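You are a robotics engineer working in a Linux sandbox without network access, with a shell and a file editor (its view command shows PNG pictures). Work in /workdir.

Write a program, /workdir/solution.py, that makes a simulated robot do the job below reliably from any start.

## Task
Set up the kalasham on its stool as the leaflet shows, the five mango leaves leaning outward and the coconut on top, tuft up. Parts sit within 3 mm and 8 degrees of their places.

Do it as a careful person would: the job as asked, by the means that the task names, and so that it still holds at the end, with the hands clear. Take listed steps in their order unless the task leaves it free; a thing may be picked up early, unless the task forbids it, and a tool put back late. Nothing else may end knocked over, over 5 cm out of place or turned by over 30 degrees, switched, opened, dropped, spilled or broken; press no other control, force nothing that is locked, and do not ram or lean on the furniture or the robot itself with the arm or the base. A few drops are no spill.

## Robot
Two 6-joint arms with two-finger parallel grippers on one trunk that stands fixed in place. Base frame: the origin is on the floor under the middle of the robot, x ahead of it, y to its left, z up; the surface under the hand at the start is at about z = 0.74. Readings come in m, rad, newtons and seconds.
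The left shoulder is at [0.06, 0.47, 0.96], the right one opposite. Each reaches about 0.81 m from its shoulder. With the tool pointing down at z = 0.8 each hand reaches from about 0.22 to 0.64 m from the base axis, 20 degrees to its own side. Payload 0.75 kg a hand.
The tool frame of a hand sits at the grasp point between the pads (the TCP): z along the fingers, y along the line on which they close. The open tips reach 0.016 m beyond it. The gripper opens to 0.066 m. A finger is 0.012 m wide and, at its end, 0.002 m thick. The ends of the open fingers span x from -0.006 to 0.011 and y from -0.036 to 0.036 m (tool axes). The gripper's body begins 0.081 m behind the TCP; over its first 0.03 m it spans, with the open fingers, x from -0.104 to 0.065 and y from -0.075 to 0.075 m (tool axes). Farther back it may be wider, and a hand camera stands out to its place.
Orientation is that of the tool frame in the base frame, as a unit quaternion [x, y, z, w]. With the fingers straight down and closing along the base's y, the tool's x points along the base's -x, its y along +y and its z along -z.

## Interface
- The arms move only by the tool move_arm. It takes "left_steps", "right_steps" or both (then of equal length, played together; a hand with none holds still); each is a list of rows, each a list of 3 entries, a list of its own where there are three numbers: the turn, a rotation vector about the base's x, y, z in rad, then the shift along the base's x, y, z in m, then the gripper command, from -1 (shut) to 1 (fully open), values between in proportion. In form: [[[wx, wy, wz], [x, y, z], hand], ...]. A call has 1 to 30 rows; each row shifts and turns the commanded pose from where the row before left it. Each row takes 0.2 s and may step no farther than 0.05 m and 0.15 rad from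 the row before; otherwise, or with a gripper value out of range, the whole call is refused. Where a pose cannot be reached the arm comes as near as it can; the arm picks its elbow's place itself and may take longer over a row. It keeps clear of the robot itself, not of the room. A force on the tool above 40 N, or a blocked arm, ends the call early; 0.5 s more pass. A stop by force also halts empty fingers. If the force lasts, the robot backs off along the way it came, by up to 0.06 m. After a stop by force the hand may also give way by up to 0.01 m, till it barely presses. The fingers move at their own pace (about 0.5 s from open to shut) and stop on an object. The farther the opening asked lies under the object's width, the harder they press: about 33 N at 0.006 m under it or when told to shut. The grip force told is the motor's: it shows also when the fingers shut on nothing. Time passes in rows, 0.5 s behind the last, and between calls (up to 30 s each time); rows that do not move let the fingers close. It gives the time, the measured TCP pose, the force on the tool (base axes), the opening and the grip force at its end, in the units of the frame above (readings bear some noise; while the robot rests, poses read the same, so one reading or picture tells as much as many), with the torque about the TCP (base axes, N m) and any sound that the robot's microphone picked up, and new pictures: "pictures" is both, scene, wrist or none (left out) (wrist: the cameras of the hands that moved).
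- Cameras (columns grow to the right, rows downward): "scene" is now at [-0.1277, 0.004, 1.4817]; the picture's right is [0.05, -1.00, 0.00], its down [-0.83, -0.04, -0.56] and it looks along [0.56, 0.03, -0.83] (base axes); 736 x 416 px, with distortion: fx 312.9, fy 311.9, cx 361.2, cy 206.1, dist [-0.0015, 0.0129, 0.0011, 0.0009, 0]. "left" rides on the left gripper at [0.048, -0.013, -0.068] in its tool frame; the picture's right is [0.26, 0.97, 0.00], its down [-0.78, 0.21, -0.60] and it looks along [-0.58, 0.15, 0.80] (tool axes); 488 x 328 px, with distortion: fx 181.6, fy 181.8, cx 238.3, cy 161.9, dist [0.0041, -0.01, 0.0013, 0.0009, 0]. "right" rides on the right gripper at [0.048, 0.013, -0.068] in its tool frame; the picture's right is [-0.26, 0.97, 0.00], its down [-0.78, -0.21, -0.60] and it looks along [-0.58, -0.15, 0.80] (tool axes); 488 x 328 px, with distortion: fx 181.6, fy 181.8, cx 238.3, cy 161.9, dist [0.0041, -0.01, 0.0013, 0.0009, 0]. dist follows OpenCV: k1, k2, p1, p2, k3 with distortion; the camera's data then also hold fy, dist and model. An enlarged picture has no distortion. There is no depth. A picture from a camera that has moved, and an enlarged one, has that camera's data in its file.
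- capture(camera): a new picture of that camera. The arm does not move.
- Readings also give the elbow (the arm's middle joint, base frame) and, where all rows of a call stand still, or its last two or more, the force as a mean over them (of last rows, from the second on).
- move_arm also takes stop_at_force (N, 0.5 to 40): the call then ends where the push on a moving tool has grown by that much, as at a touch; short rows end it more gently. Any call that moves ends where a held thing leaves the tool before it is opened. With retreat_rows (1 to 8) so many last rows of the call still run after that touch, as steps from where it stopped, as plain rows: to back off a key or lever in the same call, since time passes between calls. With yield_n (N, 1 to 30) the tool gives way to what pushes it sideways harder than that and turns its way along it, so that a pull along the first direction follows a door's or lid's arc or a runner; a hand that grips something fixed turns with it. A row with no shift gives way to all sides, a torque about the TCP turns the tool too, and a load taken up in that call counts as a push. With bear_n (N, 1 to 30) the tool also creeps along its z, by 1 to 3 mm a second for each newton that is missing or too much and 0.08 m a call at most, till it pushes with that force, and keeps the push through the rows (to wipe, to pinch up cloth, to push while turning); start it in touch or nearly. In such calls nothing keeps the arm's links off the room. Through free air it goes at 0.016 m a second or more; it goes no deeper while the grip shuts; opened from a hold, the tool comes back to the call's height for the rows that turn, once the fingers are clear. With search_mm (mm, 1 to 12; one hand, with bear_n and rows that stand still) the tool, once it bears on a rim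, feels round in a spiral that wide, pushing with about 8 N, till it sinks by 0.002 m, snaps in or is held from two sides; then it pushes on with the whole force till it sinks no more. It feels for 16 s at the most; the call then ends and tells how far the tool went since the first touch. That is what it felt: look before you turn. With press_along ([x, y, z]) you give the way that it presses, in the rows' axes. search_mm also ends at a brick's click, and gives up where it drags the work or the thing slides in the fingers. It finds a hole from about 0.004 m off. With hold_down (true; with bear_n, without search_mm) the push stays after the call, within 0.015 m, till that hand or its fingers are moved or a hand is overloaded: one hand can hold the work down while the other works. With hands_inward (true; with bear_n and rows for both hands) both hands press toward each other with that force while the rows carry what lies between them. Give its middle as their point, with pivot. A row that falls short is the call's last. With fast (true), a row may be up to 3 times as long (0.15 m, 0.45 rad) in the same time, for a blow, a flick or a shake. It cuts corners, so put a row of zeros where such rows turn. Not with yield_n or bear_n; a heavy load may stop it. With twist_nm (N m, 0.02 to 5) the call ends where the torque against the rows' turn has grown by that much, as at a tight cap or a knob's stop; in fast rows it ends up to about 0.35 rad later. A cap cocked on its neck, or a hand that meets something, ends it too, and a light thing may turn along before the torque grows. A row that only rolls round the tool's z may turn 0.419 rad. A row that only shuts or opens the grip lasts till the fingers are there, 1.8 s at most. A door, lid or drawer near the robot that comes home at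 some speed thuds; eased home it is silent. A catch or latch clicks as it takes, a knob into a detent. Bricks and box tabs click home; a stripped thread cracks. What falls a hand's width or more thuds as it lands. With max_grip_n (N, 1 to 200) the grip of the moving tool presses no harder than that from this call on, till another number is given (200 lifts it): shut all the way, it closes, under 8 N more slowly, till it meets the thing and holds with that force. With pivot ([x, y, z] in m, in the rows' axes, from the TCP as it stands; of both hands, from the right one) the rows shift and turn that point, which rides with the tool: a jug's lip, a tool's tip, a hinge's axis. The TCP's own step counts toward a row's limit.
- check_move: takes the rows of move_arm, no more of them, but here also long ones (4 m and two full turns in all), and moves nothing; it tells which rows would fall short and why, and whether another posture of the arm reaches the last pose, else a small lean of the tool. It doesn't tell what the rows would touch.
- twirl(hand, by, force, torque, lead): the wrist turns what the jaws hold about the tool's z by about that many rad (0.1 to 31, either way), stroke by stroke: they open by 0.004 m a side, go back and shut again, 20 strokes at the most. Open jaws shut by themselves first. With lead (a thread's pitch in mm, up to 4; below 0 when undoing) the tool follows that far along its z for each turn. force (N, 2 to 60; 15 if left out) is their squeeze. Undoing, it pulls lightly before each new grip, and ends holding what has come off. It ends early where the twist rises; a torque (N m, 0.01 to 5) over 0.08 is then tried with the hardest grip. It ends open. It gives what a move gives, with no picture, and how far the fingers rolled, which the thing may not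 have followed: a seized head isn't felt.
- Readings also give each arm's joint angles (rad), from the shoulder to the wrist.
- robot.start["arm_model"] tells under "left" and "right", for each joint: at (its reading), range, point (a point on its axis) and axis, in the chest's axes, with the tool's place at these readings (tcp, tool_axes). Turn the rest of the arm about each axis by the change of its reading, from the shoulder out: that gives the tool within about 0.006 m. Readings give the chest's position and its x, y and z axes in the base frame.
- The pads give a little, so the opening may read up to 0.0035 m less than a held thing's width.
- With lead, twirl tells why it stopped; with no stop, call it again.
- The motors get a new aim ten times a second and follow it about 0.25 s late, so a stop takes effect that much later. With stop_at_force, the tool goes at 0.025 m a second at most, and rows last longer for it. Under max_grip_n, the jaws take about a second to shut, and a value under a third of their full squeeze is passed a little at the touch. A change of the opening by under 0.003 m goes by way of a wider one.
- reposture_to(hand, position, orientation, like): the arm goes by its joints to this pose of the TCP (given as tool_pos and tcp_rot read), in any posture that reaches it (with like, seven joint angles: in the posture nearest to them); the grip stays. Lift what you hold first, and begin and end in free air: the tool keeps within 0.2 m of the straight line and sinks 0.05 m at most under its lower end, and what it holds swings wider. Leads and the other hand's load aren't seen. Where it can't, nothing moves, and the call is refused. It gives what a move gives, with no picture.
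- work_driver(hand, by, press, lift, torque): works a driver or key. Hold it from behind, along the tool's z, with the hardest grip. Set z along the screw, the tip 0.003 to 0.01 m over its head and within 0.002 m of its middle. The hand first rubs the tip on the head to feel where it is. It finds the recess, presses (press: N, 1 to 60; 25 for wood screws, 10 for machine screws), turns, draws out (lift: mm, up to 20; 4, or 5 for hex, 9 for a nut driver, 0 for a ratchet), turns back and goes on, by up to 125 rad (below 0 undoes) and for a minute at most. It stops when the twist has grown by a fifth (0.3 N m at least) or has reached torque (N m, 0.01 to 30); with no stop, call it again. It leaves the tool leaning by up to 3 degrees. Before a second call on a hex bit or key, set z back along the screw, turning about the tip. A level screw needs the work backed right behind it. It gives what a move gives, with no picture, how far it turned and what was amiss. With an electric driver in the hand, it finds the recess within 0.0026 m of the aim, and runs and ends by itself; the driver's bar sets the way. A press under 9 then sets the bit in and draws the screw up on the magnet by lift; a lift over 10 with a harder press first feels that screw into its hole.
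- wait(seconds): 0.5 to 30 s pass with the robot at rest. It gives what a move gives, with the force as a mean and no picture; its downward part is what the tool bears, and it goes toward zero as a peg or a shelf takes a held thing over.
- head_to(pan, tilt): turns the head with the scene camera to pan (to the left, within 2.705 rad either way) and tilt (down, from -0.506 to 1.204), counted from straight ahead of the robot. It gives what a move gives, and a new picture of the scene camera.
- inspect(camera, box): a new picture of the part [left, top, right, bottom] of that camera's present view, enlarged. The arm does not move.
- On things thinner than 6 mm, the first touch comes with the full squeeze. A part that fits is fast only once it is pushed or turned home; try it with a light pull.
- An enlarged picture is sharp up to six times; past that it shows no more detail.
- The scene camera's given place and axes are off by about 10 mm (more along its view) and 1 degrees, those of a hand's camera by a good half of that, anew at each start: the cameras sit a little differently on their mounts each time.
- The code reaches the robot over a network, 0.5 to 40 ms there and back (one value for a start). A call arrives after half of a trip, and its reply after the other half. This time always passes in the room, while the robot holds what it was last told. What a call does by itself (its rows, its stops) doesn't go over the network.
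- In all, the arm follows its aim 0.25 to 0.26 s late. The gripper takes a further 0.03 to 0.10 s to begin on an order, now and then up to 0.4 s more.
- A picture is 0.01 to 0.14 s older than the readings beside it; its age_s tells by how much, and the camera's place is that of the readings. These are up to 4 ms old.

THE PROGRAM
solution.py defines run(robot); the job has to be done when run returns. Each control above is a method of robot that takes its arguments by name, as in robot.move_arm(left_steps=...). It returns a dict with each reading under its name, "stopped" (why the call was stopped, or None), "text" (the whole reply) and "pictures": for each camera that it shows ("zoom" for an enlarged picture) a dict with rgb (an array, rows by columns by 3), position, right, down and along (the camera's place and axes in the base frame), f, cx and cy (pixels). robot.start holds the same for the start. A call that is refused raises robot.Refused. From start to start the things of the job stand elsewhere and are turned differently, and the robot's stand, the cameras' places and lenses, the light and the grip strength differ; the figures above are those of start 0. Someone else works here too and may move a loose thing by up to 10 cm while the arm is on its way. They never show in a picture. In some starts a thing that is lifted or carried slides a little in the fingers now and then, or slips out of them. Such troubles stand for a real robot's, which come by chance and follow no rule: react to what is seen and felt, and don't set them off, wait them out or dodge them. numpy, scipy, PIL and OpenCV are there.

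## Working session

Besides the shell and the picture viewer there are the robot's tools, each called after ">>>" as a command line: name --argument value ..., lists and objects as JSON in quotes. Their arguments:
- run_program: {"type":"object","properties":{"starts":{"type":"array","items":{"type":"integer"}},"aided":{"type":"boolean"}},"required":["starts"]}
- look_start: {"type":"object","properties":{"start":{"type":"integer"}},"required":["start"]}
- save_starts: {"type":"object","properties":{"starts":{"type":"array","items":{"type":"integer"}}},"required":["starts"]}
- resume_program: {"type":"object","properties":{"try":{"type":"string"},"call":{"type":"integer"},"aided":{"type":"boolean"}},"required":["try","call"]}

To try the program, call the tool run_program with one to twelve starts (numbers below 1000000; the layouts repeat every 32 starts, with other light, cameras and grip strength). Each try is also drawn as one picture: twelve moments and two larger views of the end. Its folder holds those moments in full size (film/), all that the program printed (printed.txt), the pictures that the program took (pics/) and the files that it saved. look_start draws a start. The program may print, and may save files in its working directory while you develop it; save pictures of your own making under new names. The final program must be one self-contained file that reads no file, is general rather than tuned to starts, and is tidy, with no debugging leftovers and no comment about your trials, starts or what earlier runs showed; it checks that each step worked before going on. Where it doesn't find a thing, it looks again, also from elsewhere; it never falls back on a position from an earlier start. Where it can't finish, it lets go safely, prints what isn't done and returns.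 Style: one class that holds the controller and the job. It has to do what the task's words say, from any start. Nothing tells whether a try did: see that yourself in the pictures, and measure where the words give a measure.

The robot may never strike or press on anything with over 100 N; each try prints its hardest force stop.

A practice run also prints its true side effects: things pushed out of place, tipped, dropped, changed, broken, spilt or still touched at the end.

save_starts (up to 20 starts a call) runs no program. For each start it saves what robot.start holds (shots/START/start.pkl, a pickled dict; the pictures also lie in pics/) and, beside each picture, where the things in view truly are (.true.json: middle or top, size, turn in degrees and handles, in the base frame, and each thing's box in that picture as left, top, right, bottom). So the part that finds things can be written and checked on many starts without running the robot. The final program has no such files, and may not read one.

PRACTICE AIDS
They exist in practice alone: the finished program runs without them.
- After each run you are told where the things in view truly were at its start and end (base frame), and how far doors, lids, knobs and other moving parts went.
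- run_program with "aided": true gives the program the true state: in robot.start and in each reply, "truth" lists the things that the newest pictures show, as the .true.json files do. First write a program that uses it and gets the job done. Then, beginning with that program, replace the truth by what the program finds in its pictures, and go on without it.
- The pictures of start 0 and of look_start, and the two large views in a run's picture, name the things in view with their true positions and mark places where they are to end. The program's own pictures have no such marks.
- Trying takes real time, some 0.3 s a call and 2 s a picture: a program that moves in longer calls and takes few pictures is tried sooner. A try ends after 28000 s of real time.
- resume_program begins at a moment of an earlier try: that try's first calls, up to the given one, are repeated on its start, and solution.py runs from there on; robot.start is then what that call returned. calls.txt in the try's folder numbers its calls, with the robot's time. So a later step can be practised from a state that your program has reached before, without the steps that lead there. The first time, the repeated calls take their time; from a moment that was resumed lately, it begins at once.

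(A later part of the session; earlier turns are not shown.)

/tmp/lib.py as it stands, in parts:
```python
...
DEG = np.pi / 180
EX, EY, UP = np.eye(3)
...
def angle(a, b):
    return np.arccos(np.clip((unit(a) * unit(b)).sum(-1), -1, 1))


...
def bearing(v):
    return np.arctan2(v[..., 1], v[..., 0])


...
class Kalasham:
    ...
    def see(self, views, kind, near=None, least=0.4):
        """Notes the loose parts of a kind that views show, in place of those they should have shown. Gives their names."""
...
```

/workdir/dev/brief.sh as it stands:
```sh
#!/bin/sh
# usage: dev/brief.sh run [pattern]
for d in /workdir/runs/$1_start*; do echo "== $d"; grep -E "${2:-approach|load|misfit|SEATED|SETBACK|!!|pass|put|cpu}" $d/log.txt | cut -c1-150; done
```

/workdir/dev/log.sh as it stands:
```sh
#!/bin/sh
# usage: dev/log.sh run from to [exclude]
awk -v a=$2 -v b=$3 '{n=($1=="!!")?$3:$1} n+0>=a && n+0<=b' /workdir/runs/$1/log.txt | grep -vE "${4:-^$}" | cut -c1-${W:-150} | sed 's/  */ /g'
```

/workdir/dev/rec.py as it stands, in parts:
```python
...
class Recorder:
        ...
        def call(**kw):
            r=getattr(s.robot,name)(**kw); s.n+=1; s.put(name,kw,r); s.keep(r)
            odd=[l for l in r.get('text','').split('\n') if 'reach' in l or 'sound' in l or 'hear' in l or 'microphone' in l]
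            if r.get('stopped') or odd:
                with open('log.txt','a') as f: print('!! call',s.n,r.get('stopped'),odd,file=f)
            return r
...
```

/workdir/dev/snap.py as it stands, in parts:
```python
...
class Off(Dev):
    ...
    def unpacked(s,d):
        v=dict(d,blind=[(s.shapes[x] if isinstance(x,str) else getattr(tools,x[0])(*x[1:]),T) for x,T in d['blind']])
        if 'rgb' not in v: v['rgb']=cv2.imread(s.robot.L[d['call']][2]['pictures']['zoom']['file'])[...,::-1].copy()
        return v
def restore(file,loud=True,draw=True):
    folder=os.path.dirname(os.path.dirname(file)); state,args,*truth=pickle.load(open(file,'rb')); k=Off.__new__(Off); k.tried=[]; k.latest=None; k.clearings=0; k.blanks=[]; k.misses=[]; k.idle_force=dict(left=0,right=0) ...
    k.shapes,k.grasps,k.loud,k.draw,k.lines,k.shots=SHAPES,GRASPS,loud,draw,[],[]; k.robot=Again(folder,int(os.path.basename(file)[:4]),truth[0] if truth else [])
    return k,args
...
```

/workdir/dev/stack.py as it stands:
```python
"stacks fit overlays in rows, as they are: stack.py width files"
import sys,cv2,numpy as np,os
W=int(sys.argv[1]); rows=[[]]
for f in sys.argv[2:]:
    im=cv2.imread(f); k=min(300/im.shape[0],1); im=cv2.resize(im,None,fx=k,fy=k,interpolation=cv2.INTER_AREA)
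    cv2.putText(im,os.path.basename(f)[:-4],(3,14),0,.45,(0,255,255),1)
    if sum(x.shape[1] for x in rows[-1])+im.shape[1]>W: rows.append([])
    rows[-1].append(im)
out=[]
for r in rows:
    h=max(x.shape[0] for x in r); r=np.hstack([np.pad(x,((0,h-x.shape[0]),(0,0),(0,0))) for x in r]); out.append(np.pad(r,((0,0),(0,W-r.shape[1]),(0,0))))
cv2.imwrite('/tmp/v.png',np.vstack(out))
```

```bash
cd /workdir; dev/brief.sh 035 "SETB|!!|put|CENTRE|PUSH|BARRED|pass|cpu|END" | cut -c1-170
```

```text
== /workdir/runs/035_start322
  81  146s SETBACK Setback: the ring and the stool cannot be made out together.
 239  370s SETBACK Setback: the ring does not go into its place.
 472  743s SETBACK Setback: the fingers shut to 2 mm instead of 8.
 733 1229s SETBACK Setback: the leaf does not go into its place.
 816 1395s pass right
 984 1716s END The kalasham is set up.
 984 1716s cpu 133.26394946
== /workdir/runs/035_start324
!! call 108 stopped in row 11 (left hand): the held thing left the tool; the commanded pose is now the measured one []
 108  206s SETBACK Setback: the left arm stopped: stopped in row 11 (left hand): the held thing left the tool; the commanded pose is now the measured 
 132  231s SETBACK Setback: the pot is not where it was.
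 141  248s SETBACK Setback: the pot is not where it was.
 165  274s SETBACK Setback: the pot is not where it was.
 177  297s SETBACK Setback: the pot is not where it was.
 189  321s SETBACK Setback: the pot is not where it was.
 201  342s SETBACK Setback: the pot is not where it was.
 214  373s SETBACK Setback: the pot is not where it was.
 223  390s SETBACK Setback: the pot is not where it was.
 244  411s SETBACK Setback: the pot is not where it was.
 268  438s SETBACK Setback: the pot is not where it was.
 280  459s SETBACK Setback: the pot is not where it was.
 292  486s SETBACK Setback: the pot is not where it was.
 293  490s END Not in place: pot, marigold, collar, leaf1, leaf2, leaf3, leaf4, leaf5, coconut.
 293  490s cpu 50.366666463
== /workdir/runs/035_start325
 468  773s pass left
 608 1044s END The kalasham is set up.
 608 1044s cpu 93.15853825800001
== /workdir/runs/035_start327
 169  278s SETBACK Setback: the marigold does not sit well.
 184  318s CENTRE marigold
 315  539s SETBACK Setback: the leaf and the collar cannot be made out together.
 504  886s pass right
 601 1063s END The kalasham is set up.
 601 1063s cpu 106.866463424
== /workdir/runs/035_start328
  74  159s SETBACK Setback: the fingers shut to 0 mm instead of 8.
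 212  365s SETBACK Setback: the marigold does not sit well.
 313  532s SETBACK Setback: the leaf is not where it was.
 335  573s pass right
 411  741s SETBACK Setback: the leaf and the collar cannot be made out together.
 564 1097s SETBACK Setback: the leaf does not go into its place.
 576 1122s pass right
 774 1480s put down left
 863 1641s END The kalasham is set up.
 863 1641s cpu 155.94899292899998
== /workdir/runs/035_start343
 334  624s pass right
!! call 357 None ["right hand out of reach, approached as far as the arm can: row 18 (row 18: the arm would meet the robot's body; short by 0.003 m an
 357  692s SETBACK Setback: the right arm stopped: out of reach.
 375  742s SETBACK Setback: the leaf and the collar cannot be made out together.
 396  801s SETBACK Setback: the leaf and the collar cannot be made out together.
 406  827s pass left
 665 1326s pass left
 729 1459s put down left
 803 1614s END The kalasham is set up.
 803 1614s cpu 127.159305757
```

```bash
cd /workdir && dev/log.sh 035_start324 90 180 "settle" | cut -c1-200; ls runs/035_start324/film runs/035_start324/fits | tr '\n' ' '
```

```text
 90 165s fit ring 0.60 0.71/119 0.69/76 0.61/137 moved 0.6mm 0.2° err[-1 0 0] tilt 0/0
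 90 165s fit stool 0.79 0.69/130 0.86/39 0.88/147 moved 0.1mm 0.0° err[-1 0 0] tilt 0/0
 90 165s misfit ring [-0.5 0.1 -0.1] 0.2°
 90 165s SEATED ring [-0.5 0.1]
 95 181s see pot left ['pot 0.83 err[0 0 1] tilt 0/0']
 95 181s approach left pot w3 tip [-23. -15. 91.] cost 0.0
 99 189s fit pot 0.81 0.89/211 0.85/137 moved 0.6mm 0.5° err[1 0 0] tilt 0/0
 104 200s grip left miss [-0.8 0.4 -0.1] -> [ 2.1 -0.1 2.3] w 2.8 F 29.6 lean 37
 104 200s misfit marigold [-115.6 369.6 -102.3] 1.0°
 107 203s load pot 0.73 0.81/101 0.83/44 tries 1 shift [-0.4 -1.6 1.5] turn [ 9. -4. -2.] w 1.9 err[-1 0 0] tilt 11/11
!! call 108 stopped in row 11 (left hand): the held thing left the tool; the commanded pose is now the measured one []
 108 206s SETBACK Setback: the left arm stopped: stopped in row 11 (left hand): the held thing left the tool; the commanded pose is now the measured 
 108 206s review
 110 210s fit stool 0.73 0.73/193 moved 0.1mm 0.0° err[-1 0 0] tilt 0/0
 110 210s posts 1
 114 221s fit ring 0.57 0.72/134 0.51/146 moved 0.4mm 0.2° err[-1 0 0] tilt 0/0
 114 221s fit stool 0.77 0.72/193 0.84/138 moved 0.1mm 0.1° err[-1 0 0] tilt 0/0
 114 221s misfit ring [-0.4 0.1 -0.1] 0.2°
 114 221s reviewed ['ring']
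 126 221s see pot scene []
 126 221s see pot scene ['pot 0.58 err[-3 -1 3] tilt 85/106']
 129 227s see pot left ['pot 0.46 err[-3 -1 4] tilt 83/106']
 129 227s approach left pot w3 tip [ -6. -26. 91.] cost 0.0
 132 231s fit pot 0.29 0.30/211 0.54/204 moved 1.1mm 1.4° err[-3 -1 4] tilt 83/106
 132 231s SETBACK Setback: the pot is not where it was.
 132 231s review
 134 235s fit stool 0.74 0.74/193 moved 0.2mm 0.0° err[-1 0 0] tilt 0/0
 134 235s posts 1
 138 244s fit ring 0.61 0.71/134 0.57/154 moved 0.5mm 0.4° err[-1 0 1] tilt 0/0
 138 244s fit stool 0.80 0.76/193 0.88/99 moved 0.2mm 0.0° err[-1 0 0] tilt 0/0
 138 244s misfit ring [-0.6 0.1 -0.1] 0.4°
 138 244s reviewed ['ring']
 141 248s see pot left []
 141 248s SETBACK Setback: the pot is not where it was.
 141 248s review
 143 252s fit stool 0.73 0.73/193 moved 0.2mm 0.0° err[-1 0 0] tilt 0/0
 143 252s posts 1
 147 262s fit ring 0.59 0.70/135 0.58/137 moved 0.5mm 0.2° err[-1 0 1] tilt 0/0
 147 262s fit stool 0.79 0.76/193 0.86/106 moved 0.1mm 0.0° err[-1 0 1] tilt 0/0
 147 262s misfit ring [-0.5 0.2 0.1] 0.2°
 147 262s reviewed ['ring']
 159 262s see pot scene []
 159 262s see pot scene ['pot 0.57 err[-3 -1 3] tilt 85/106']
 162 269s see pot left ['pot 0.47 err[-2 -1 3] tilt 82/106']
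 162 269s approach left pot w3 tip [ -6. -26. 91.] cost 0.0
 165 274s fit pot 0.28 0.29/210 0.55/206 moved 1.0mm 2.6° err[-2 -1 3] tilt 82/106
 165 274s SETBACK Setback: the pot is not where it was.
 165 274s review
 167 278s fit stool 0.74 0.74/193 moved 0.2mm 0.0° err[-1 0 1] tilt 0/0
 167 278s posts 1
 171 288s fit ring 0.64 0.71/135 0.59/149 moved 0.5mm 0.1° err[-1 0 1] tilt 0/0
 171 288s fit stool 0.81 0.76/193 0.90/106 moved 0.1mm 0.0° err[-1 0 1] tilt 0/0
 171 288s misfit ring [-0.5 0.3 -0.1] 0.1°
 171 288s reviewed ['ring']
 174 293s see pot left ['pot 0.46 err[-3 0 4] tilt 84/106']
 174 293s approach left pot w3 tip [-12. -24. 91.] cost 0.0
 177 297s fit pot 0.31 0.33/211 0.54/201 moved 1.3mm 2.2° err[-3 0 4] tilt 84/106
 177 297s SETBACK Setback: the pot is not where it was.
 177 297s review
 179 302s fit stool 0.76 0.76/193 moved 0.1mm 0.0° err[-1 0 1] tilt 0/0
 179 302s posts 1
runs/035_start324/film: 00_0s.png 01_29s.png 02_53s.png 03_83s.png 04_116s.png 05_142s.png 06_181s.png 07_216s.png 08_274s.png 09_342s.png 10_406s.png 11_490s.png  runs/035_start324/fits: 0056_seecoconut.jpg 0056_seecollar.jpg 0056_seeleaf.jpg 0056_seemarigold.jpg 0056_seepot.jpg 0056_seering.jpg 0059_seering.jpg 0062_ring.jpg 0070_load.jpg 0077_ring.jpg 0081_ring.jpg 0085_ring.jpg 0090_ring.jpg 0095_seepot.jpg 0099_pot.jpg 0107_load.jpg 0110_stool.jpg 0114_ring.jpg 0126_seepot.jpg 0129_seepot.jpg 0132_pot.jpg 0134_stool.jpg 0138_ring.jpg 0143_stool.jpg 0147_ring.jpg 0159_seepot.jpg 0162_seepot.jpg 0165_pot.jpg 0167_stool.jpg 0171_ring.jpg 0174_seepot.jpg 0177_pot.jpg 0179_stool.jpg 0183_ring.jpg 0186_seepot.jpg 0189_pot.jpg 0191_stool.jpg 0195_ring.jpg 0198_seepot.jpg 0201_pot.jpg 0203_stool.jpg 0207_ring.jpg 0210_seepot.jpg 0214_pot.jpg 0216_stool.jpg 0220_ring.jpg 0225_stool.jpg 0229_ring.jpg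 0241_seepot.jpg 0246_stool.jpg 0250_ring.jpg 0262_seepot.jpg 0265_seepot.jpg 0268_pot.jpg 0270_stool.jpg 0274_ring.jpg 0277_seepot.jpg 0280_pot.jpg 0282_stool.jpg 0286_ring.jpg 0289_seepot.jpg 0292_pot.jpg 
```

View /workdir/runs/035_start324/film.png

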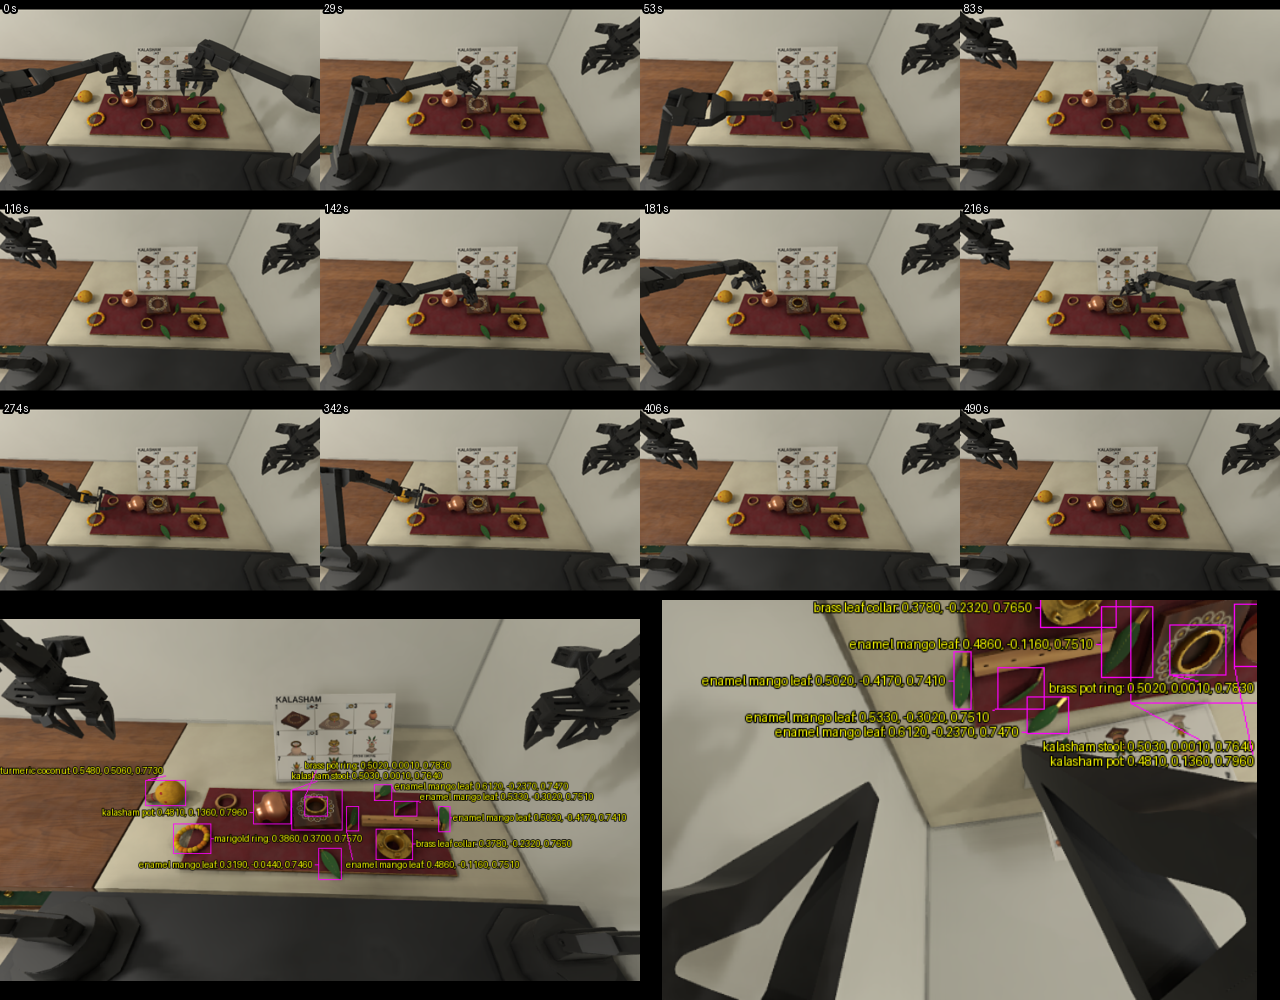

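```bash
cd /workdir && python3 dev/stack.py 1200 runs/035_start324/fits/0107_load.jpg runs/035_start324/fits/0129_seepot.jpg runs/035_start324/fits/0132_pot.jpg && sed -n 1,221p src/f_find.py | grep -v "^$" | sed -n 60,200p; sed -n 250,311p src/f_find.py
```

```text
    best = (0.0, None)
    for yaw in np.arange(-30, 30.1, 1.5) * DEG:
        u, v = np.meshgrid(*[np.arange(-half, half + 1) * 2 * MM for half in (175, 215)])
        local = np.stack([u, v, 0 * u], -1) @ spin(2, yaw)
        inside = (np.abs(local[..., :2]) < [0.16, 0.39]).all(-1)
        score = cv2.filter2D(felt, -1, (inside / inside.sum()).astype(np.float32), borderType=cv2.BORDER_CONSTANT)
        i = np.unravel_index(score.argmax(), score.shape)
        if score[i] > best[0]:
            best = (score[i], frame(spin(2, yaw), (x[i], y[i], FELT)))
    return best[1] if best[0] > 0.4 else None
def guess_leaflet(view, board):
    """The frame of the leaflet's page, in the middle of its lower edge, from the lines between its steps."""
    light = tones(view)[..., 2]
    lines = np.clip(cv2.morphologyEx(light, cv2.MORPH_BLACKHAT, np.ones((5, 5), np.uint8)), 0, 0.12)
    lines = lines * (np.abs(tones(view)[..., 0]) < 0.25) * (light > np.percentile(light, 45))
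    lines -= cv2.GaussianBlur(lines, (0, 0), 14)
    grid = np.vstack([np.linspace((0, y, 10), (0, y, 188), 16) for y in (-202, -67.5, 67.5, 202)]
                     + [np.linspace((0, -202, z), (0, 202, z), 32) for z in (10, 100, 188)]) * MM
    best = np.array([0.22, 0, 0])
    for blur, spans in ((4, (0.08, 0.2, 18 * DEG)), (1.5, (0.008, 0.012, 2 * DEG))):
        x, y, yaw = combinations(*[b + np.linspace(-1, 1, n) * s for b, s, n in zip(best, spans, (33, 41, 25))])
        T = board @ frame(spin(2, yaw) @ spin(1, 27 * DEG), np.column_stack([x, y, 0 * x + TABLE - FELT]))
        score = sample(cv2.GaussianBlur(lines, (0, 0), blur), project(view, carry(T[::2], grid))).mean(1)
        i = 2 * score.argmax()
        best = np.array([x[i], y[i], yaw[i]])
    # The lines fit nearly as well a column aside; the drawings fill only the three real ones.
    drawing = cv2.GaussianBlur(np.abs(light - cv2.GaussianBlur(light, (0, 0), 6)), (0, 0), 4)
    y, z = np.meshgrid(np.linspace(-20, 20, 5), np.r_[35:75:5, 125:165:5])
    cells = np.stack([0 * y, y, z], -1).reshape(-1, 3) * MM + np.arange(-2, 3)[:, None, None] * 0.135 * EY
    filled = np.log(sample(drawing, project(view, carry(T[i], cells))) + 0.005).mean(1)
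    return T[i] @ frame(p=(np.convolve(filled, np.ones(3), 'valid').argmax() - 1) * 0.135 * EY)
def rest_turns(kind):
    turns = []
    for tilt, roll, count in RESTS[kind]:
        turns += list(spin(2, np.arange(count) * 2 * np.pi / count) @ spin(0, roll * DEG) @ spin(1, tilt * DEG))
    return turns
def patches(view, kind, shape, known, board):
    """Unexplained patches of a kind's colour on the table, largest first; the colour map; what isn't hidden."""
    size = view['rgb'].shape[:2]
    stays = [thing for thing in known if thing[0] is shape or kind != 'leaf' or 'page' in thing[0]]
    taken = cv2.dilate(cover(view, stays), np.ones((3, 3), np.uint8))
    if kind != 'leaf':
        rim = np.vstack([line[0] for line in rectangle(0.16, 0.39, -4 * MM, (400, 400))])
        rim = carry(board, rim)[into(view['T'], carry(board, rim))[:, 2] > 0.05]
        for uv, depth in zip(project(view, rim), into(view['T'], rim)[:, 2]):
            cv2.circle(taken, np.clip(uv, -999, 9999).astype(int).tolist(), int(3.5 * MM * view['f'] / depth) + 1, 1, -1)
    uv = np.stack(np.meshgrid(np.arange(0, size[1], 4), np.arange(0, size[0], 4)), -1)
    x, y, _ = into(board, on_plane(view, uv, TABLE).reshape(-1, 3)).T
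    inside = ((x > -0.222) & (x < 0.6) & (np.abs(y) < 0.66)).reshape(uv.shape[:2]).astype(np.uint8)
    like = likeness(view, kind) * (1 - taken) * cv2.resize(inside, size[::-1], interpolation=cv2.INTER_NEAREST)
    shown = np.maximum(1 - (taken | cover(view, list(known) + view['blind'])), like).astype(np.float32)
    marks = cv2.morphologyEx((like > 0.4).astype(np.uint8), cv2.MORPH_OPEN, np.ones((2, 2), np.uint8))
    count, labels, boxes, middles = cv2.connectedComponentsWithStats(cv2.dilate(marks, np.ones((11, 11), np.uint8)))
    areas, found = np.bincount(labels[marks > 0], minlength=count), []
    for box, middle, area in zip(boxes[1:], middles[1:], areas[1:]):
        spot = on_plane(view, middle, FELT + 0.3 * shape['reach'])
        scale = view['f'] / into(view['T'], spot)[2]
        if (np.abs(into(board, spot)[:2]) < [0.45, 0.61]).all() and area > ((7 if kind == 'leaf' else 20) * MM * scale) ** 2:
            found.append(dict(box=box, middle=middle, spot=spot, scale=scale, area=area / scale ** 2))
    return sorted(found, key=lambda patch: -patch['area']), like, shown
def guesses(view, kind, shape, patch, like, shown):
    """Frames at which a solid on the table would best fill a patch of its colour, with their scores."""
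    box, scale, found = patch['box'], patch['scale'], []
    k = min(1 / (1.5 * MM * scale), 1.0)
    half = int((shape['reach'] * 1.15 + 10 * MM) * scale * k)
    size = (int(box[2] * k) + 2 * half + 1, int(box[3] * k) + 2 * half + 1)
    place = np.column_stack([k * np.eye(2), half - k * box[:2]])
    like, shown = (cv2.warpAffine(image, place, size) for image in (like, shown))
    for R in rest_turns(kind):
        P = (shape.get('blade', shape['skin']) - shape['middle']) @ R.T
        mask = silhouette((project(view, P + patch['spot']) - patch['middle']) * k + half, (2 * half + 1,) * 2,
                          4 * MM * scale * k)
        band = cv2.dilate(mask, np.ones((9, 9), np.uint8)) - mask
        hit, spill, area = (cv2.matchTemplate(image, template.astype(np.float32), cv2.TM_CCORR)
                            for image, template in ((like, mask), (like, band), (shown, mask)))
        score = hit / (0.75 * area + 0.25 * mask.sum() + spill + 30)
        row, column = np.unravel_index(score.argmax(), score.shape)
        height = FELT - ((shape['skin'] - shape['middle']) @ R[2]).min()
        T = frame(R, on_plane(view, box[:2] + np.array([column, row]) / k, height) - R @ shape['middle'])
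        stem = 0.75 + 0.25 * shade(view, 'ring', carry(T, shape['stalk'])) if 'stalk' in shape else 1
        found.append((score[row, column] * stem, T))
    return found
def propped_guesses(views, shape, spot):
    """Frames about a spot in which a leaf, however it lies, would cover most green and least else in all the views."""
    rng, maps = np.random.default_rng(0), []
    P = shape['blade'][::5] - shape['middle']
    normals = np.cross(EY, shape['along'][cKDTree(shape['spine']).query(shape['blade'][::5])[1]])
    stem = np.outer([4, 12, 20], UP) * MM - shape['middle']
    for view in views:
        green = likeness(view, 'leaf')
        others = cover(view, [thing for thing in view['blind'] if thing[0] is shape])
        veil = cover(view, before(view, shape, frame(p=spot - shape['middle']), view['blind']))
        maps.append(cv2.GaussianBlur(green * (1 - others) - (1 - green) * (1 - veil), (0, 0), 1.5))
    def scores(T):
        Q, facets = carry(T, P), normals @ np.swapaxes(T[:, :3, :3], 1, 2)
        total = np.minimum(Q[..., 2].min(1) - TABLE, 0) / (20 * MM)
        for view, image in zip(views, maps):
            sight = (view['T'][:3, 3] - Q) / length(view['T'][:3, 3] - spot)
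            areas = np.abs((sight * facets).sum(-1)) / length(sight) ** 3 + 0.1
            total += (sample(image, project(view, Q)) * areas).mean(1)
            total += 0.1 * sample(likeness(view, 'ring'), project(view, carry(T, stem))).mean(1)
        return total
    sight = unit(views[0]['T'][:3, 3] - spot)
    T = frame(Rotation.from_quat(rng.standard_normal((20000, 4))).as_matrix(),
              spot + rng.normal(0, 12 * MM, (20000, 3)) + rng.uniform(-0.025, 0.045, (20000, 1)) * sight)
    T = T[np.argsort(-scores(T))[:200]]
    for step in np.geomspace(1, 0.1, 24):
        tries = np.repeat(T[:, None], 10, 1)
        turns = Rotation.from_rotvec(rng.normal(0, step * 10 * DEG, (len(T) * 9, 3))).as_matrix()
        tries[:, 1:, :3, :3] = turns.reshape(-1, 9, 3, 3) @ T[:, None, :3, :3]
        tries[:, 1:, :3, 3] += rng.normal(0, step * 5 * MM, (len(T), 9, 3))
        worth = scores(tries.reshape(-1, 4, 4)).reshape(len(T), 10)
        T = tries[np.arange(len(T)), worth.argmax(1)]
    return list(zip(worth.max(1), T @ frame(p=-shape['middle'])))
def shade(view, kind, P):
    """How well the colour at the points suits a kind of thing, on average."""
    return sample(likeness(view, kind), project(view, P)[None]).mean() if len(P) > 5 else 0.0
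def fill(view, kind, shape, T):
    """The share of a solid's visible skin that has its colour; what lies in deep shade counts half."""
    P = carry(T, shape['blade'][::3] if 'blade' in shape else shape['sparse'])
    P = P[in_picture(view, project(view, P))]
    for other, at in before(view, shape, T, view['blind']):
        P = P[~hidden(other, at, P, view['T'][:3, 3], -MM, 2 * MM)]
    share = shade(view, kind, P)
    return max(share, 0.5 * (sample(view['hsv'][2], project(view, P)[None]) < 26).mean()) if len(P) > 5 else share
def facing(view, shape, T):
    """How well a solid's colour shows in a view: 1, or less for a leaf that is seen edge on."""
    if 'spine' not in shape:
        return 1.0
    toward = unit(into(T, view['T'][:3, 3]) - shape['spine'])
    return np.clip(np.abs((toward * np.cross(EY, shape['along'])).sum(1)).mean() / 0.3 - 0.3, 0.05, 1)
def likeliest(views, kind, shape, frames, surfaces, set_down=True):
    """The best fit from some guesses, or None. Guesses made in the first view alone are set down on the surfaces."""
    results = []
    for T in frames:
        # A leaf stands upright only in a slot of the rack.
        ground = surfaces[:2] if kind == 'leaf' and T[2, 2] > 0.97 else surfaces
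        ray = unit(carry(T, shape['middle']) - views[0]['T'][:3, 3])
        T = lowered(shape, T, ray, ground) if set_down else T
        for spread in (doubt(2.5 * MM, 7 * DEG), doubt(1.5 * MM, 3 * DEG)):
            (result,), moved = fit([(shape, T, spread)], views, spread[0, 0] > 2 * MM or len(views) > 1)
            T = lowered(shape, result['T'], ray, ground) if len(views) == 1 else result['T']
        if kind == 'collar':
            result = best_turn(shape, T, np.arange(0, 72, 9), moved)
            T = result['T']
        result = rated(kind, shape, dict(result, T=T), moved)
        floating = (T - lowered(shape, T, -UP, ground))[2, 3]
        likely = np.interp(floating / MM, [-12, -5, 4, 12], [0.6, 1, 1, 0.85]) * (1 if kind == 'leaf' or abs(T[2, 2]) > 0.85 else 0.92)
        results.append(dict(result, worth=result['worth'] * likely))
        if results[-1]['worth'] > 0.68 and kind != 'leaf':
            break
    return max(results, key=lambda result: result['worth'], default=None)


def find(views, kind, shape, count, known, ground, board, near, former, least, blanks):
    """The best fits of up to so many things of a kind, sought in the first view and checked in all.

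    With near, only within a hand's width of that place, else anywhere but at the blank places; former frames of
    such things are tried too."""
    view, found, tried = views[0], [], []
    while sum(result['worth'] > 0.55 or kind != 'leaf' for result in found) < count and len(tried) < 12:
        things = list(known) + [(shape, result['T']) for result in found]
        spots, like, shown = patches(view, kind, shape, things, board)
        spots = [patch for patch in spots if all(length(patch['spot'] - spot) > 10 * MM for spot in tried)]
        if near is not None:
            spots = sorted([patch for patch in spots if length(patch['spot'] - near) < 0.14],
                           key=lambda patch: length(patch['spot'] - near) - np.sqrt(patch['area']))
        else:
            spots = [patch for patch in spots if all(length(patch['spot'] - spot) > 40 * MM for spot in blanks)]
        spots = spots[:1 if kind == 'leaf' else 8]
        if not spots:
            break
        tried += [patch['spot'] for patch in spots]
        candidates = [guess for patch in spots for guess in guesses(view, kind, shape, patch, like, shown)]
        frames = [T for T in former if kind != 'leaf' or length(carry(T, shape['middle']) - spots[0]['spot']) < 0.04]
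        if kind == 'leaf':
            frames += [T for T in board @ SLOTS if shade(dict(view, leaf=like), kind, carry(T, shape['blade'])) > 0.5]
        else:
            frames += distinct(shape, [guess for guess in candidates if guess[1][2, 2] > 0.99], 1)
        frames += distinct(shape, [guess for guess in candidates if kind == 'leaf' or guess[1][2, 2] < 0.99], 4)
        veiled = [dict(each, blind=each['blind'] + things) for each in views]
        result = likeliest(veiled, kind, shape, frames, ground)
        if kind == 'leaf' and len(views) > 1 and (result is None or result['worth'] < 0.7):
            frames = distinct(shape, propped_guesses(veiled, shape, spots[0]['spot']), 4)
            results = [result, likeliest(veiled, kind, shape, frames, ground, set_down=False)]
            result = max(filter(None, results), key=lambda result: result['worth'], default=None)
        if result is None or result['worth'] < least * (0.3 if kind == 'leaf' and len(views) == 1 else 1):
            continue
        if all(length(carry(result['T'] - T, shape['middle'])) > 12 * MM for other, T in things if other is shape):
            found.append(result)
    return sorted(found, key=lambda result: -result['worth'])[:count]
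```

View /tmp/v.png

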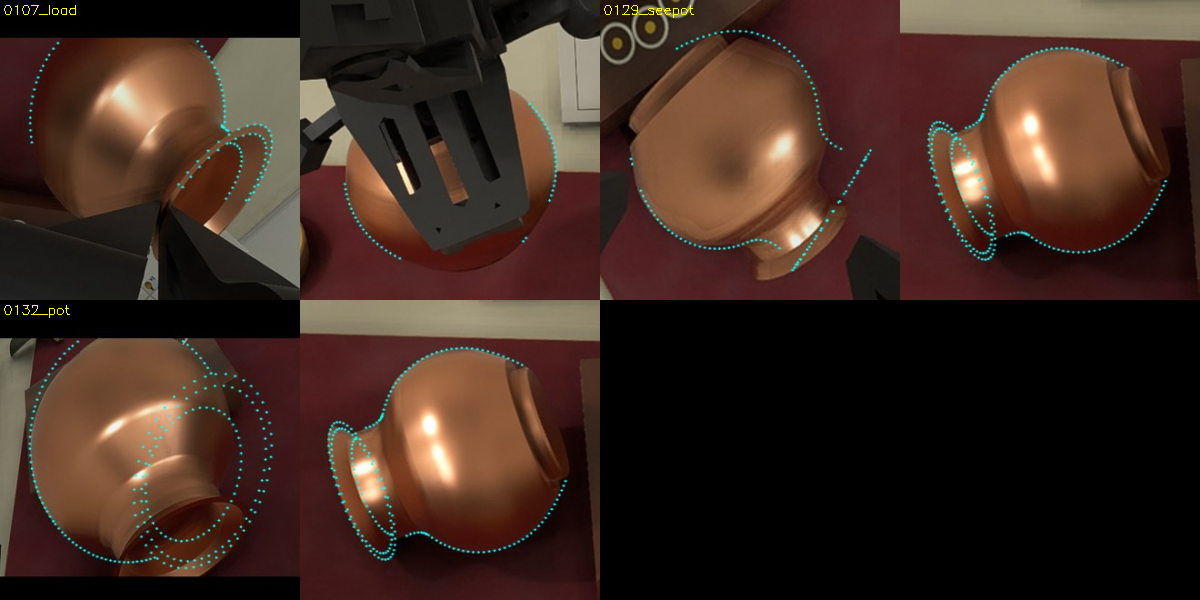

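```bash
cd /workdir && sed -n 1,45p src/f_find.py; grep -n "pot" src/c_solids.py; grep -n "def lowered" -A16 src/*.py
```

```text
# ---------------------------------------------------------------- finding things

# Hue (degrees: middle and half range) and least saturation, where the table counts as white.
COLOURS = dict(felt=(-11, 11, 0.35), leaf=(128, 72, 0.17), pot=(15, 11, 0.28), collar=(40, 13, 0.42),
               ring=(29, 24, 0.42), marigold=(38, 19, 0.6), coconut=(36, 15, 0.3))
# How things may lie: tilt about their y, then roll about the level line ahead (degrees), and turns to try.
RESTS = dict(ring=[(0, 0, 1), (90, 0, 8)], pot=[(0, 0, 1), (53, 0, 12), (100, 0, 12)], marigold=[(0, 0, 1)],
             collar=[(0, 0, 1), (22, 0, 6), (180, 0, 1)], coconut=[(0, 0, 1), (108, 0, 24)],
             leaf=[(54.6, roll, 30) for roll in (0, 24, -24, 46, -46, 75, -75, 180)])
SLOTS = frame(p=[(0.02, -0.16 - 0.05 * slot, 0.002) for slot in range(5)])


def table_white(view, board=None):
    """The colour of the bare table in a view, or None if little of it shows; with no board, that of its lighter part."""
    height, width = view['rgb'].shape[:2]
    uv = np.column_stack(combinations(np.arange(0, width, 6), np.arange(0, height, 6)))
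    rgb, spots = view['rgb'][uv[:, 1], uv[:, 0]].astype(float), on_plane(view, uv, TABLE)
    if board is None:
        bare = (np.abs(spots - WORK_AREA.mean(0)) < np.ptp(WORK_AREA, axis=0) / 2).T[:2].all(0)
        bare &= rgb.min(1) > np.percentile(rgb[bare].min(1), 65)
    else:
        x, y, _ = np.abs(into(board, spots)).T
        bare = ((x > 0.17) | (y > 0.4)) & (x < 0.23) & (y < 0.5)
    bare &= (rgb.min(1) > 0.5 * rgb.max(1)) & (rgb.min(1) > 45) & (rgb.max(1) < 250)
    return np.median(rgb[bare] / rgb[bare, 1:2], 0) if bare.sum() > 40 else None


def likeness(view, kind):
    """How well each pixel's colour suits a kind of thing, from 0 to 1."""
    if kind in view:
        return view[kind]
    if 'hsv' not in view:
        rgb = cv2.GaussianBlur(view['rgb'], (0, 0), 0.8) / np.float32(view['white'])
        view['hsv'] = cv2.split(cv2.cvtColor(rgb, cv2.COLOR_RGB2HSV))
    (hue, saturation, value), (middle, half, least) = view['hsv'], COLOURS[kind]
    view[kind] = (np.clip((half - np.abs(wrap(hue - middle, 360))) / (0.4 * half) + 0.5, 0, 1)
                  * np.clip((saturation - least) / 0.12 + 0.5, 0, 1) * np.clip(value / 14 - 0.6, 0, 1)).astype(np.float32)
    return view[kind]


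def silhouette(uv, shape, pitch):
    """A mask of the given shape that covers skin points, which lie so many pixels apart."""
    reach = max(int(round(0.75 * pitch)), 1)
    mask = np.zeros(np.add(shape, 4 * reach), np.uint8)
    at = np.rint(uv).astype(int) + 2 * reach
61:        at = np.stack([np.hypot(P[..., 0], P[..., 1]), P[..., 2] - low], -1) / cell
72:            c = np.clip((P[:, 0] - T[:, 0] * (P[:, 1] - eye[2]) / T[:, 1]) / max(np.hypot(*eye[:2]), 1e-6), -1, 1)
74:            steps = np.hypot(length(np.diff(P, axis=0)), P[1:, 0] * np.diff(a)) * (np.abs(c[1:] + c[:-1]) < 2)
118:        r = np.hypot(P[..., 0], P[..., 1])
148:        blade = np.hypot(np.maximum(above, 0), np.maximum(beside, 0)) + np.minimum(np.maximum(above, beside), 0)
186:def make_pot(foot=(26.0, 4.0), belly=(32.2, 39.8, 47.7, 49.9, 45.8, 36.9, 30.1), neck=(27.5, 27.5), lip=34.2,
316:        ring=make_ring(), pot=make_pot(), marigold=make_marigold(), collar=make_collar(), leaf=make_leaf(),
src/c_solids.py:340:def lowered(shape, T, way, things, start=25 * MM):
src/c_solids.py-341-    """The frame moved along a downward way, from a little above, until the solid rests on one of the things."""
src/c_solids.py-342-    P = carry(T, shape['skin'])
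src/c_solids.py-343-    P = P[P[:, 2] < P[:, 2].min() + 25 * MM]
src/c_solids.py-344-    way = way / max(-way[2], 0.3)
src/c_solids.py-345-    steps = np.arange(-start, 2 * start, 3 * MM)
src/c_solids.py-346-    gaps = room(P[::len(P) // 200 + 1] + steps[:, None, None] * way, things, 6 * MM).min(1)
src/c_solids.py-347-    free = np.flatnonzero((gaps[:-1] > 0) & (gaps[1:] <= 0))
src/c_solids.py-348-    if not len(free):
src/c_solids.py-349-        return T
src/c_solids.py-350-    i = free[np.abs(steps[free]).argmin()]
src/c_solids.py-351-    return shifted(T, (steps[i] + 3 * MM * gaps[i] / (gaps[i] - gaps[i + 1])) * way)
src/c_solids.py-352-
src/c_solids.py-353-
```

```bash
cd /workdir && export OMP_NUM_THREADS=1 OPENBLAS_NUM_THREADS=1 && cat > dev/v3.py <<'EOF'
from snap import *
import tools
_l=tools.likeliest
def lk(views,kind,shape,frames,surfaces,set_down=True):
    for T in frames:
        r=_l(views,kind,shape,[T],surfaces,set_down); d=lambda T:'tilt %3.0f dir %4.0f'%(angle(T[:3,2],UP)/DEG,bearing(T[:3,2])/DEG)
        print('   ',d(T),'->',d(r['T']),'%.2f'%r['worth'],' '.join('%.2f/%d'%x for x in r['per_view']))
    return _l(views,kind,shape,frames,surfaces,set_down)
tools.likeliest=lk
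for f in sys.argv[1:]:
    k,(views,kind,near)=restore(f,loud=True,draw=False); print(f,kind,len(views))
    k.see([k.unpacked(v) for v in views],kind,near)
EOF
python3 dev/v3.py runs/035_start324/snap/{0126,0129,0141,0162}_see.pkl; sed -n 186,200p src/c_solids.py; sed -n 50,100p src/c_solids.py
```

```text
runs/035_start324/snap/0126_see.pkl pot 1
    tilt   0 dir    0 -> tilt   4 dir  -19 0.31 0.35/234
    tilt  53 dir  180 -> tilt  55 dir -168 0.30 0.37/264
    tilt  53 dir -150 -> tilt  57 dir -156 0.29 0.35/246
    tilt  53 dir  150 -> tilt  68 dir  136 0.38 0.47/217
    tilt 100 dir  120 -> tilt  85 dir  125 0.54 0.65/204
  see pot scene ['pot 0.58 err[-3 -1  3] tilt 85/106']
runs/035_start324/snap/0129_see.pkl pot 2
    tilt  85 dir  125 -> tilt  83 dir  125 0.43 0.40/114 0.58/208
    tilt   0 dir    0 -> tilt  10 dir  107 0.27 0.37/240 0.27/240
    tilt  53 dir  180 -> tilt  63 dir -176 0.29 0.38/219 0.33/242
    tilt 100 dir -150 -> tilt 106 dir -143 0.32 0.34/107 0.43/213
    tilt  53 dir -150 -> tilt  57 dir -151 0.29 0.37/226 0.33/244
    tilt  53 dir  150 -> tilt  58 dir  138 0.30 0.36/233 0.35/234
  see pot left ['pot 0.46 err[-3 -1  4] tilt 83/106']
runs/035_start324/snap/0141_see.pkl pot 2
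    tilt  83 dir  125 -> tilt  83 dir  126 0.40 0.39/164 0.55/210
    tilt   0 dir    0 -> tilt   4 dir   86 0.29 0.39/236 0.26/237
    tilt  53 dir -150 -> tilt  47 dir -157 0.29 0.41/228 0.32/264
    tilt  53 dir  180 -> tilt  59 dir -179 0.28 0.40/241 0.29/246
    tilt  53 dir   30 -> tilt  42 dir   10 0.26 0.30/226 0.39/158
    tilt 100 dir -150 -> tilt 101 dir -144 0.34 0.40/107 0.44/219
  see pot left []
runs/035_start324/snap/0162_see.pkl pot 2
    tilt  85 dir  124 -> tilt  82 dir  127 0.43 0.45/166 0.57/212
    tilt   0 dir    0 -> tilt   4 dir  103 0.29 0.35/227 0.27/240
    tilt  53 dir  180 -> tilt  51 dir -169 0.28 0.38/239 0.32/264
    tilt  53 dir -150 -> tilt  56 dir -156 0.32 0.42/240 0.34/248
    tilt  53 dir  150 -> tilt  66 dir  135 0.36 0.45/233 0.41/217
    tilt  53 dir   30 -> tilt  49 dir   40 0.28 0.39/222 0.27/156
  see pot left ['pot 0.47 err[-2 -1  3] tilt 82/106']
def make_pot(foot=(26.0, 4.0), belly=(32.2, 39.8, 47.7, 49.9, 45.8, 36.9, 30.1), neck=(27.5, 27.5), lip=34.2,
             mouth=(31.05, 24.5, 91.7), top=99.0):
    side = smooth(np.column_stack([belly + neck, (5, 14, 28, 43, 58, 69, 75, 81, 89)]))
    outline = np.vstack([[(0, 0), (foot[0], 0), foot], side, [(lip, top), (mouth[0], top), mouth[1:], (mouth[1], 78),
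                                                               (44, 50), (40, 22), (24, 5), (0, 5)]])
    return lathe(outline * MM, np.array([(lip, top), (mouth[0], top), mouth[1:]]) * MM, [side * MM])


def make_marigold(radius=43.8, tube=8.0):
    """The origin is in its middle."""
    a = np.linspace(-np.pi, np.pi, 61)
    shape = lathe(np.column_stack([radius + tube * np.cos(a), tube * np.sin(a)]) * MM, [], [])

    def edges(eye):
        P, T, kind = circle(radius * MM, 0, 60)

def lathe(outline, creases, flanks):
    """A turned solid from its closed (r, z) outline, its sharp circles and its smooth outer flanks."""
    outline = np.array(outline, float)
    cell, low = 0.25 * MM, outline[:, 1].min() - 20 * MM
    size = ((outline.max(0) + 20 * MM - [0, low]) / cell).astype(int)
    mask = np.zeros(size[::-1], np.uint8)
    cv2.fillPoly(mask, [np.round((outline - [0, low]) / cell * 16).astype(np.int32)], 1, shift=4)
    table = (distance_transform_edt(1 - mask) - distance_transform_edt(mask) + mask) * cell

    def distance(P):
        at = np.stack([np.hypot(P[..., 0], P[..., 1]), P[..., 2] - low], -1) / cell
        inside = np.clip(at, 0, size - 1)
        i = np.rint(inside).astype(int)
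        return table[i[..., 1], i[..., 0]] + length(at - inside) * cell * 0.7

    fixed = [circle(r, z) for r, z in creases]
    sides = [stroke(np.array(line, float), 120)[:2] for line in flanks]

    def edges(eye):
        found = list(fixed)
        for P, T in sides:
            c = np.clip((P[:, 0] - T[:, 0] * (P[:, 1] - eye[2]) / T[:, 1]) / max(np.hypot(*eye[:2]), 1e-6), -1, 1)
            a = np.arccos(c)
            steps = np.hypot(length(np.diff(P, axis=0)), P[1:, 0] * np.diff(a)) * (np.abs(c[1:] + c[:-1]) < 2)
            s = np.r_[0, np.cumsum(steps)]
            r, z, tr, tz, a = (np.interp(np.arange(MM, s[-1], 2.7 * MM), s, x) for x in (*P.T, *T.T, a))
            for sign in (-1, 1):
                out = heading(bearing(eye) + sign * a)
                points = r[:, None] * out + z[:, None] * UP
                normal = tz[:, None] * out - tr[:, None] * UP
                found.append((points, unit(np.cross(normal, points - eye)), np.full(len(r), PLAIN)))
        return joined(found)

    ring = resample(np.vstack([outline, outline[:1]]), int(length(np.diff(outline, axis=0)).sum() / (5 * MM)) + 2)
    skin = np.vstack([circle(r, z, int(r * 2 * np.pi / (5 * MM)) + 1)[0] for r, z in ring])
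    return solid(distance, edges, skin)


def smooth(points, count=40):
    """A rounded curve through a few (r, z) points."""
    points = np.array(points, float)
    s = np.r_[0, np.cumsum(length(np.diff(points, axis=0)))]
    return CubicSpline(s, points)(np.linspace(0, s[-1], count))


def rectangle(half_x, half_y, z, counts, x=0.0):
    corners = np.array([[-1, -1], [1, -1], [1, 1], [-1, 1], [-1, -1]]) * [half_x, half_y] + [x, 0]
    return [stroke([[*a, z], [*b, z]], counts[i % 2]) for i, (a, b) in enumerate(zip(corners, corners[1:]))]
```

```bash
cd /workdir && for f in runs/0[123]*/log.txt; do n=$(grep -c "^!! call.*left the tool" $f); if [ $n -gt 0 ]; then echo "$f: $(awk '/ load |place |approach/{last=$0} /^!! call.*left the tool/{split(last,a," "); printf "%s(%s %s %s) ", $3, a[3],a[4],a[5]}' $f)"; fi; done; echo; ls runs/0[123]*/log.txt | wc -l; ls dev/t*.py; cat dev/t6.py dev/t7.py | head -50
```

```text
runs/015_start41/log.txt: 109(place left pot) 
runs/016_start37/log.txt: 115(place left pot) 
runs/019_start68/log.txt: 62(load coconut 0.47) 
runs/022_start96/log.txt: 590(approach left coconut) 
runs/024_start106/log.txt: 62(  ) 
runs/024_start99/log.txt: 64(  ) 
runs/026_start99/log.txt: 202(load coconut 0.72) 
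runs/027_start121/log.txt: 75(approach left coconut) 
runs/028_start139/log.txt: 65(approach right ring) 227(approach right collar) 
runs/028_start148/log.txt: 383(place right leaf5) 
runs/030_start138/log.txt: 473(load leaf2 0.84) 703(approach left leaf2) 
runs/033_start266/log.txt: 963(load collar 0.51) 
runs/035_start324/log.txt: 108(load pot 0.73) 

107
dev/t1.py
dev/t10.py
dev/t2.py
dev/t3.py
dev/t4.py
dev/t5.py
dev/t6.py
dev/t7.py
dev/t8.py
dev/t9.py
dev/tools.py
class Told(Dev):
    def glide(k,h,*F,**kw):
        super().glide(h,*F,**kw)
        if sys._getframe(1).f_code.co_name=='swivel_coconut':
            k.look('scene',k.extent('coconut',.06)); t=[x for x in k.robot.truth if 'coconut' in x['name']]
            k.say('glide %d'%len(F),'tip',(carry(k.tool('left'),FINGERTIP)*1000).round(1),'head %.0f'%(bearing(k.tool('left')[:3,2])/DEG),k.reply['left_contact_force'],t and (t[0]['centre'],t[0]['tilt'],t[0]['yaw']))
def run(robot):
    k=Told(Recorder(robot)); t0=time.process_time(); k.prepare(); fails=0
    for trial in range(8):
        try:
            h=k.holder('coconut')
            if h: k.put_down(h); k.rest(h); k.locate('coconut'); k.say('upright?',k.at['coconut'][2,2]); break
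            k.snap('advance','coconut'); k.fetch('coconut')
        except Setback as e:
            k.report('Setback: %s'%e); fails+=1
            if fails>2: break
    k.say('cpu',time.process_time()-t0)
_askew=askew; FORCE=[0]
def askew(shape,grasps,T):
    g=_askew(shape,grasps,T)
    if FORCE[0]: g['cost']=g['cost']-6*(g['number']>len(grasps['at']))
    return g
def run(robot):
    k=Dev(Recorder(robot)); t0=time.process_time(); k.prepare()
    def guarded(f):
        try: return f()
        except Setback as e:
            k.report(f'Setback: {e}.')
            for h in HANDS:
                with suppress(Setback):
                    if k.width(h)<EMPTY: k.held[h]=None
                    if k.held[h]: k.put_down(h)
                    k.rest(h)
    def cycle(spot):
        FORCE[0]=1; k.relays.clear(); names=k.see(k.look_down(spot),'leaf',spot)
        if not names: return
        name=min(names,key=lambda n:length(k.middle(n)-spot)); k.take(name); FORCE[0]=0; hand=k.holder(name)
        G=k.held[hand][1]; sh=k.shapes['leaf']; best=None
        for roll in (125,-125,110,-110):
            R=spin(2,np.arange(24)*15*DEG)@spin(0,roll*DEG)@spin(1,54.6*DEG); goals=frame(R,np.r_[spot[:2],.79]-R@sh['middle'])
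            c,=k.placing(hand,name,inverse(G)[None],np.array([k.width(hand)]),goals)
            if c.min()<np.inf: best=goals[c.argmin()]; break
        if best is None: k.say('no flip'); return k.put_down(hand)
        k.go(hand,k.reach(hand,best@inverse(G)),still=2); k.let_go(hand,.04); k.say('FLIPPED'); k.at[name]=raised(k.at[name],-.03)
        names=k.locate(name)
        if not names: raise Setback('lost')
        name=min(names,key=lambda n:length(k.middle(n)-spot)); k.take(name); hand=k.holder(name)
        if k.pass_over(hand): hand=OTHER[hand]; k.say('PASSED')
        k.put_down(hand); k.say('CYCLE done')
    spots=[k.middle(n) for n in sorted([n for n in LEAVES if n in k.at],key=lambda n:k.at[n][2,2])]
```

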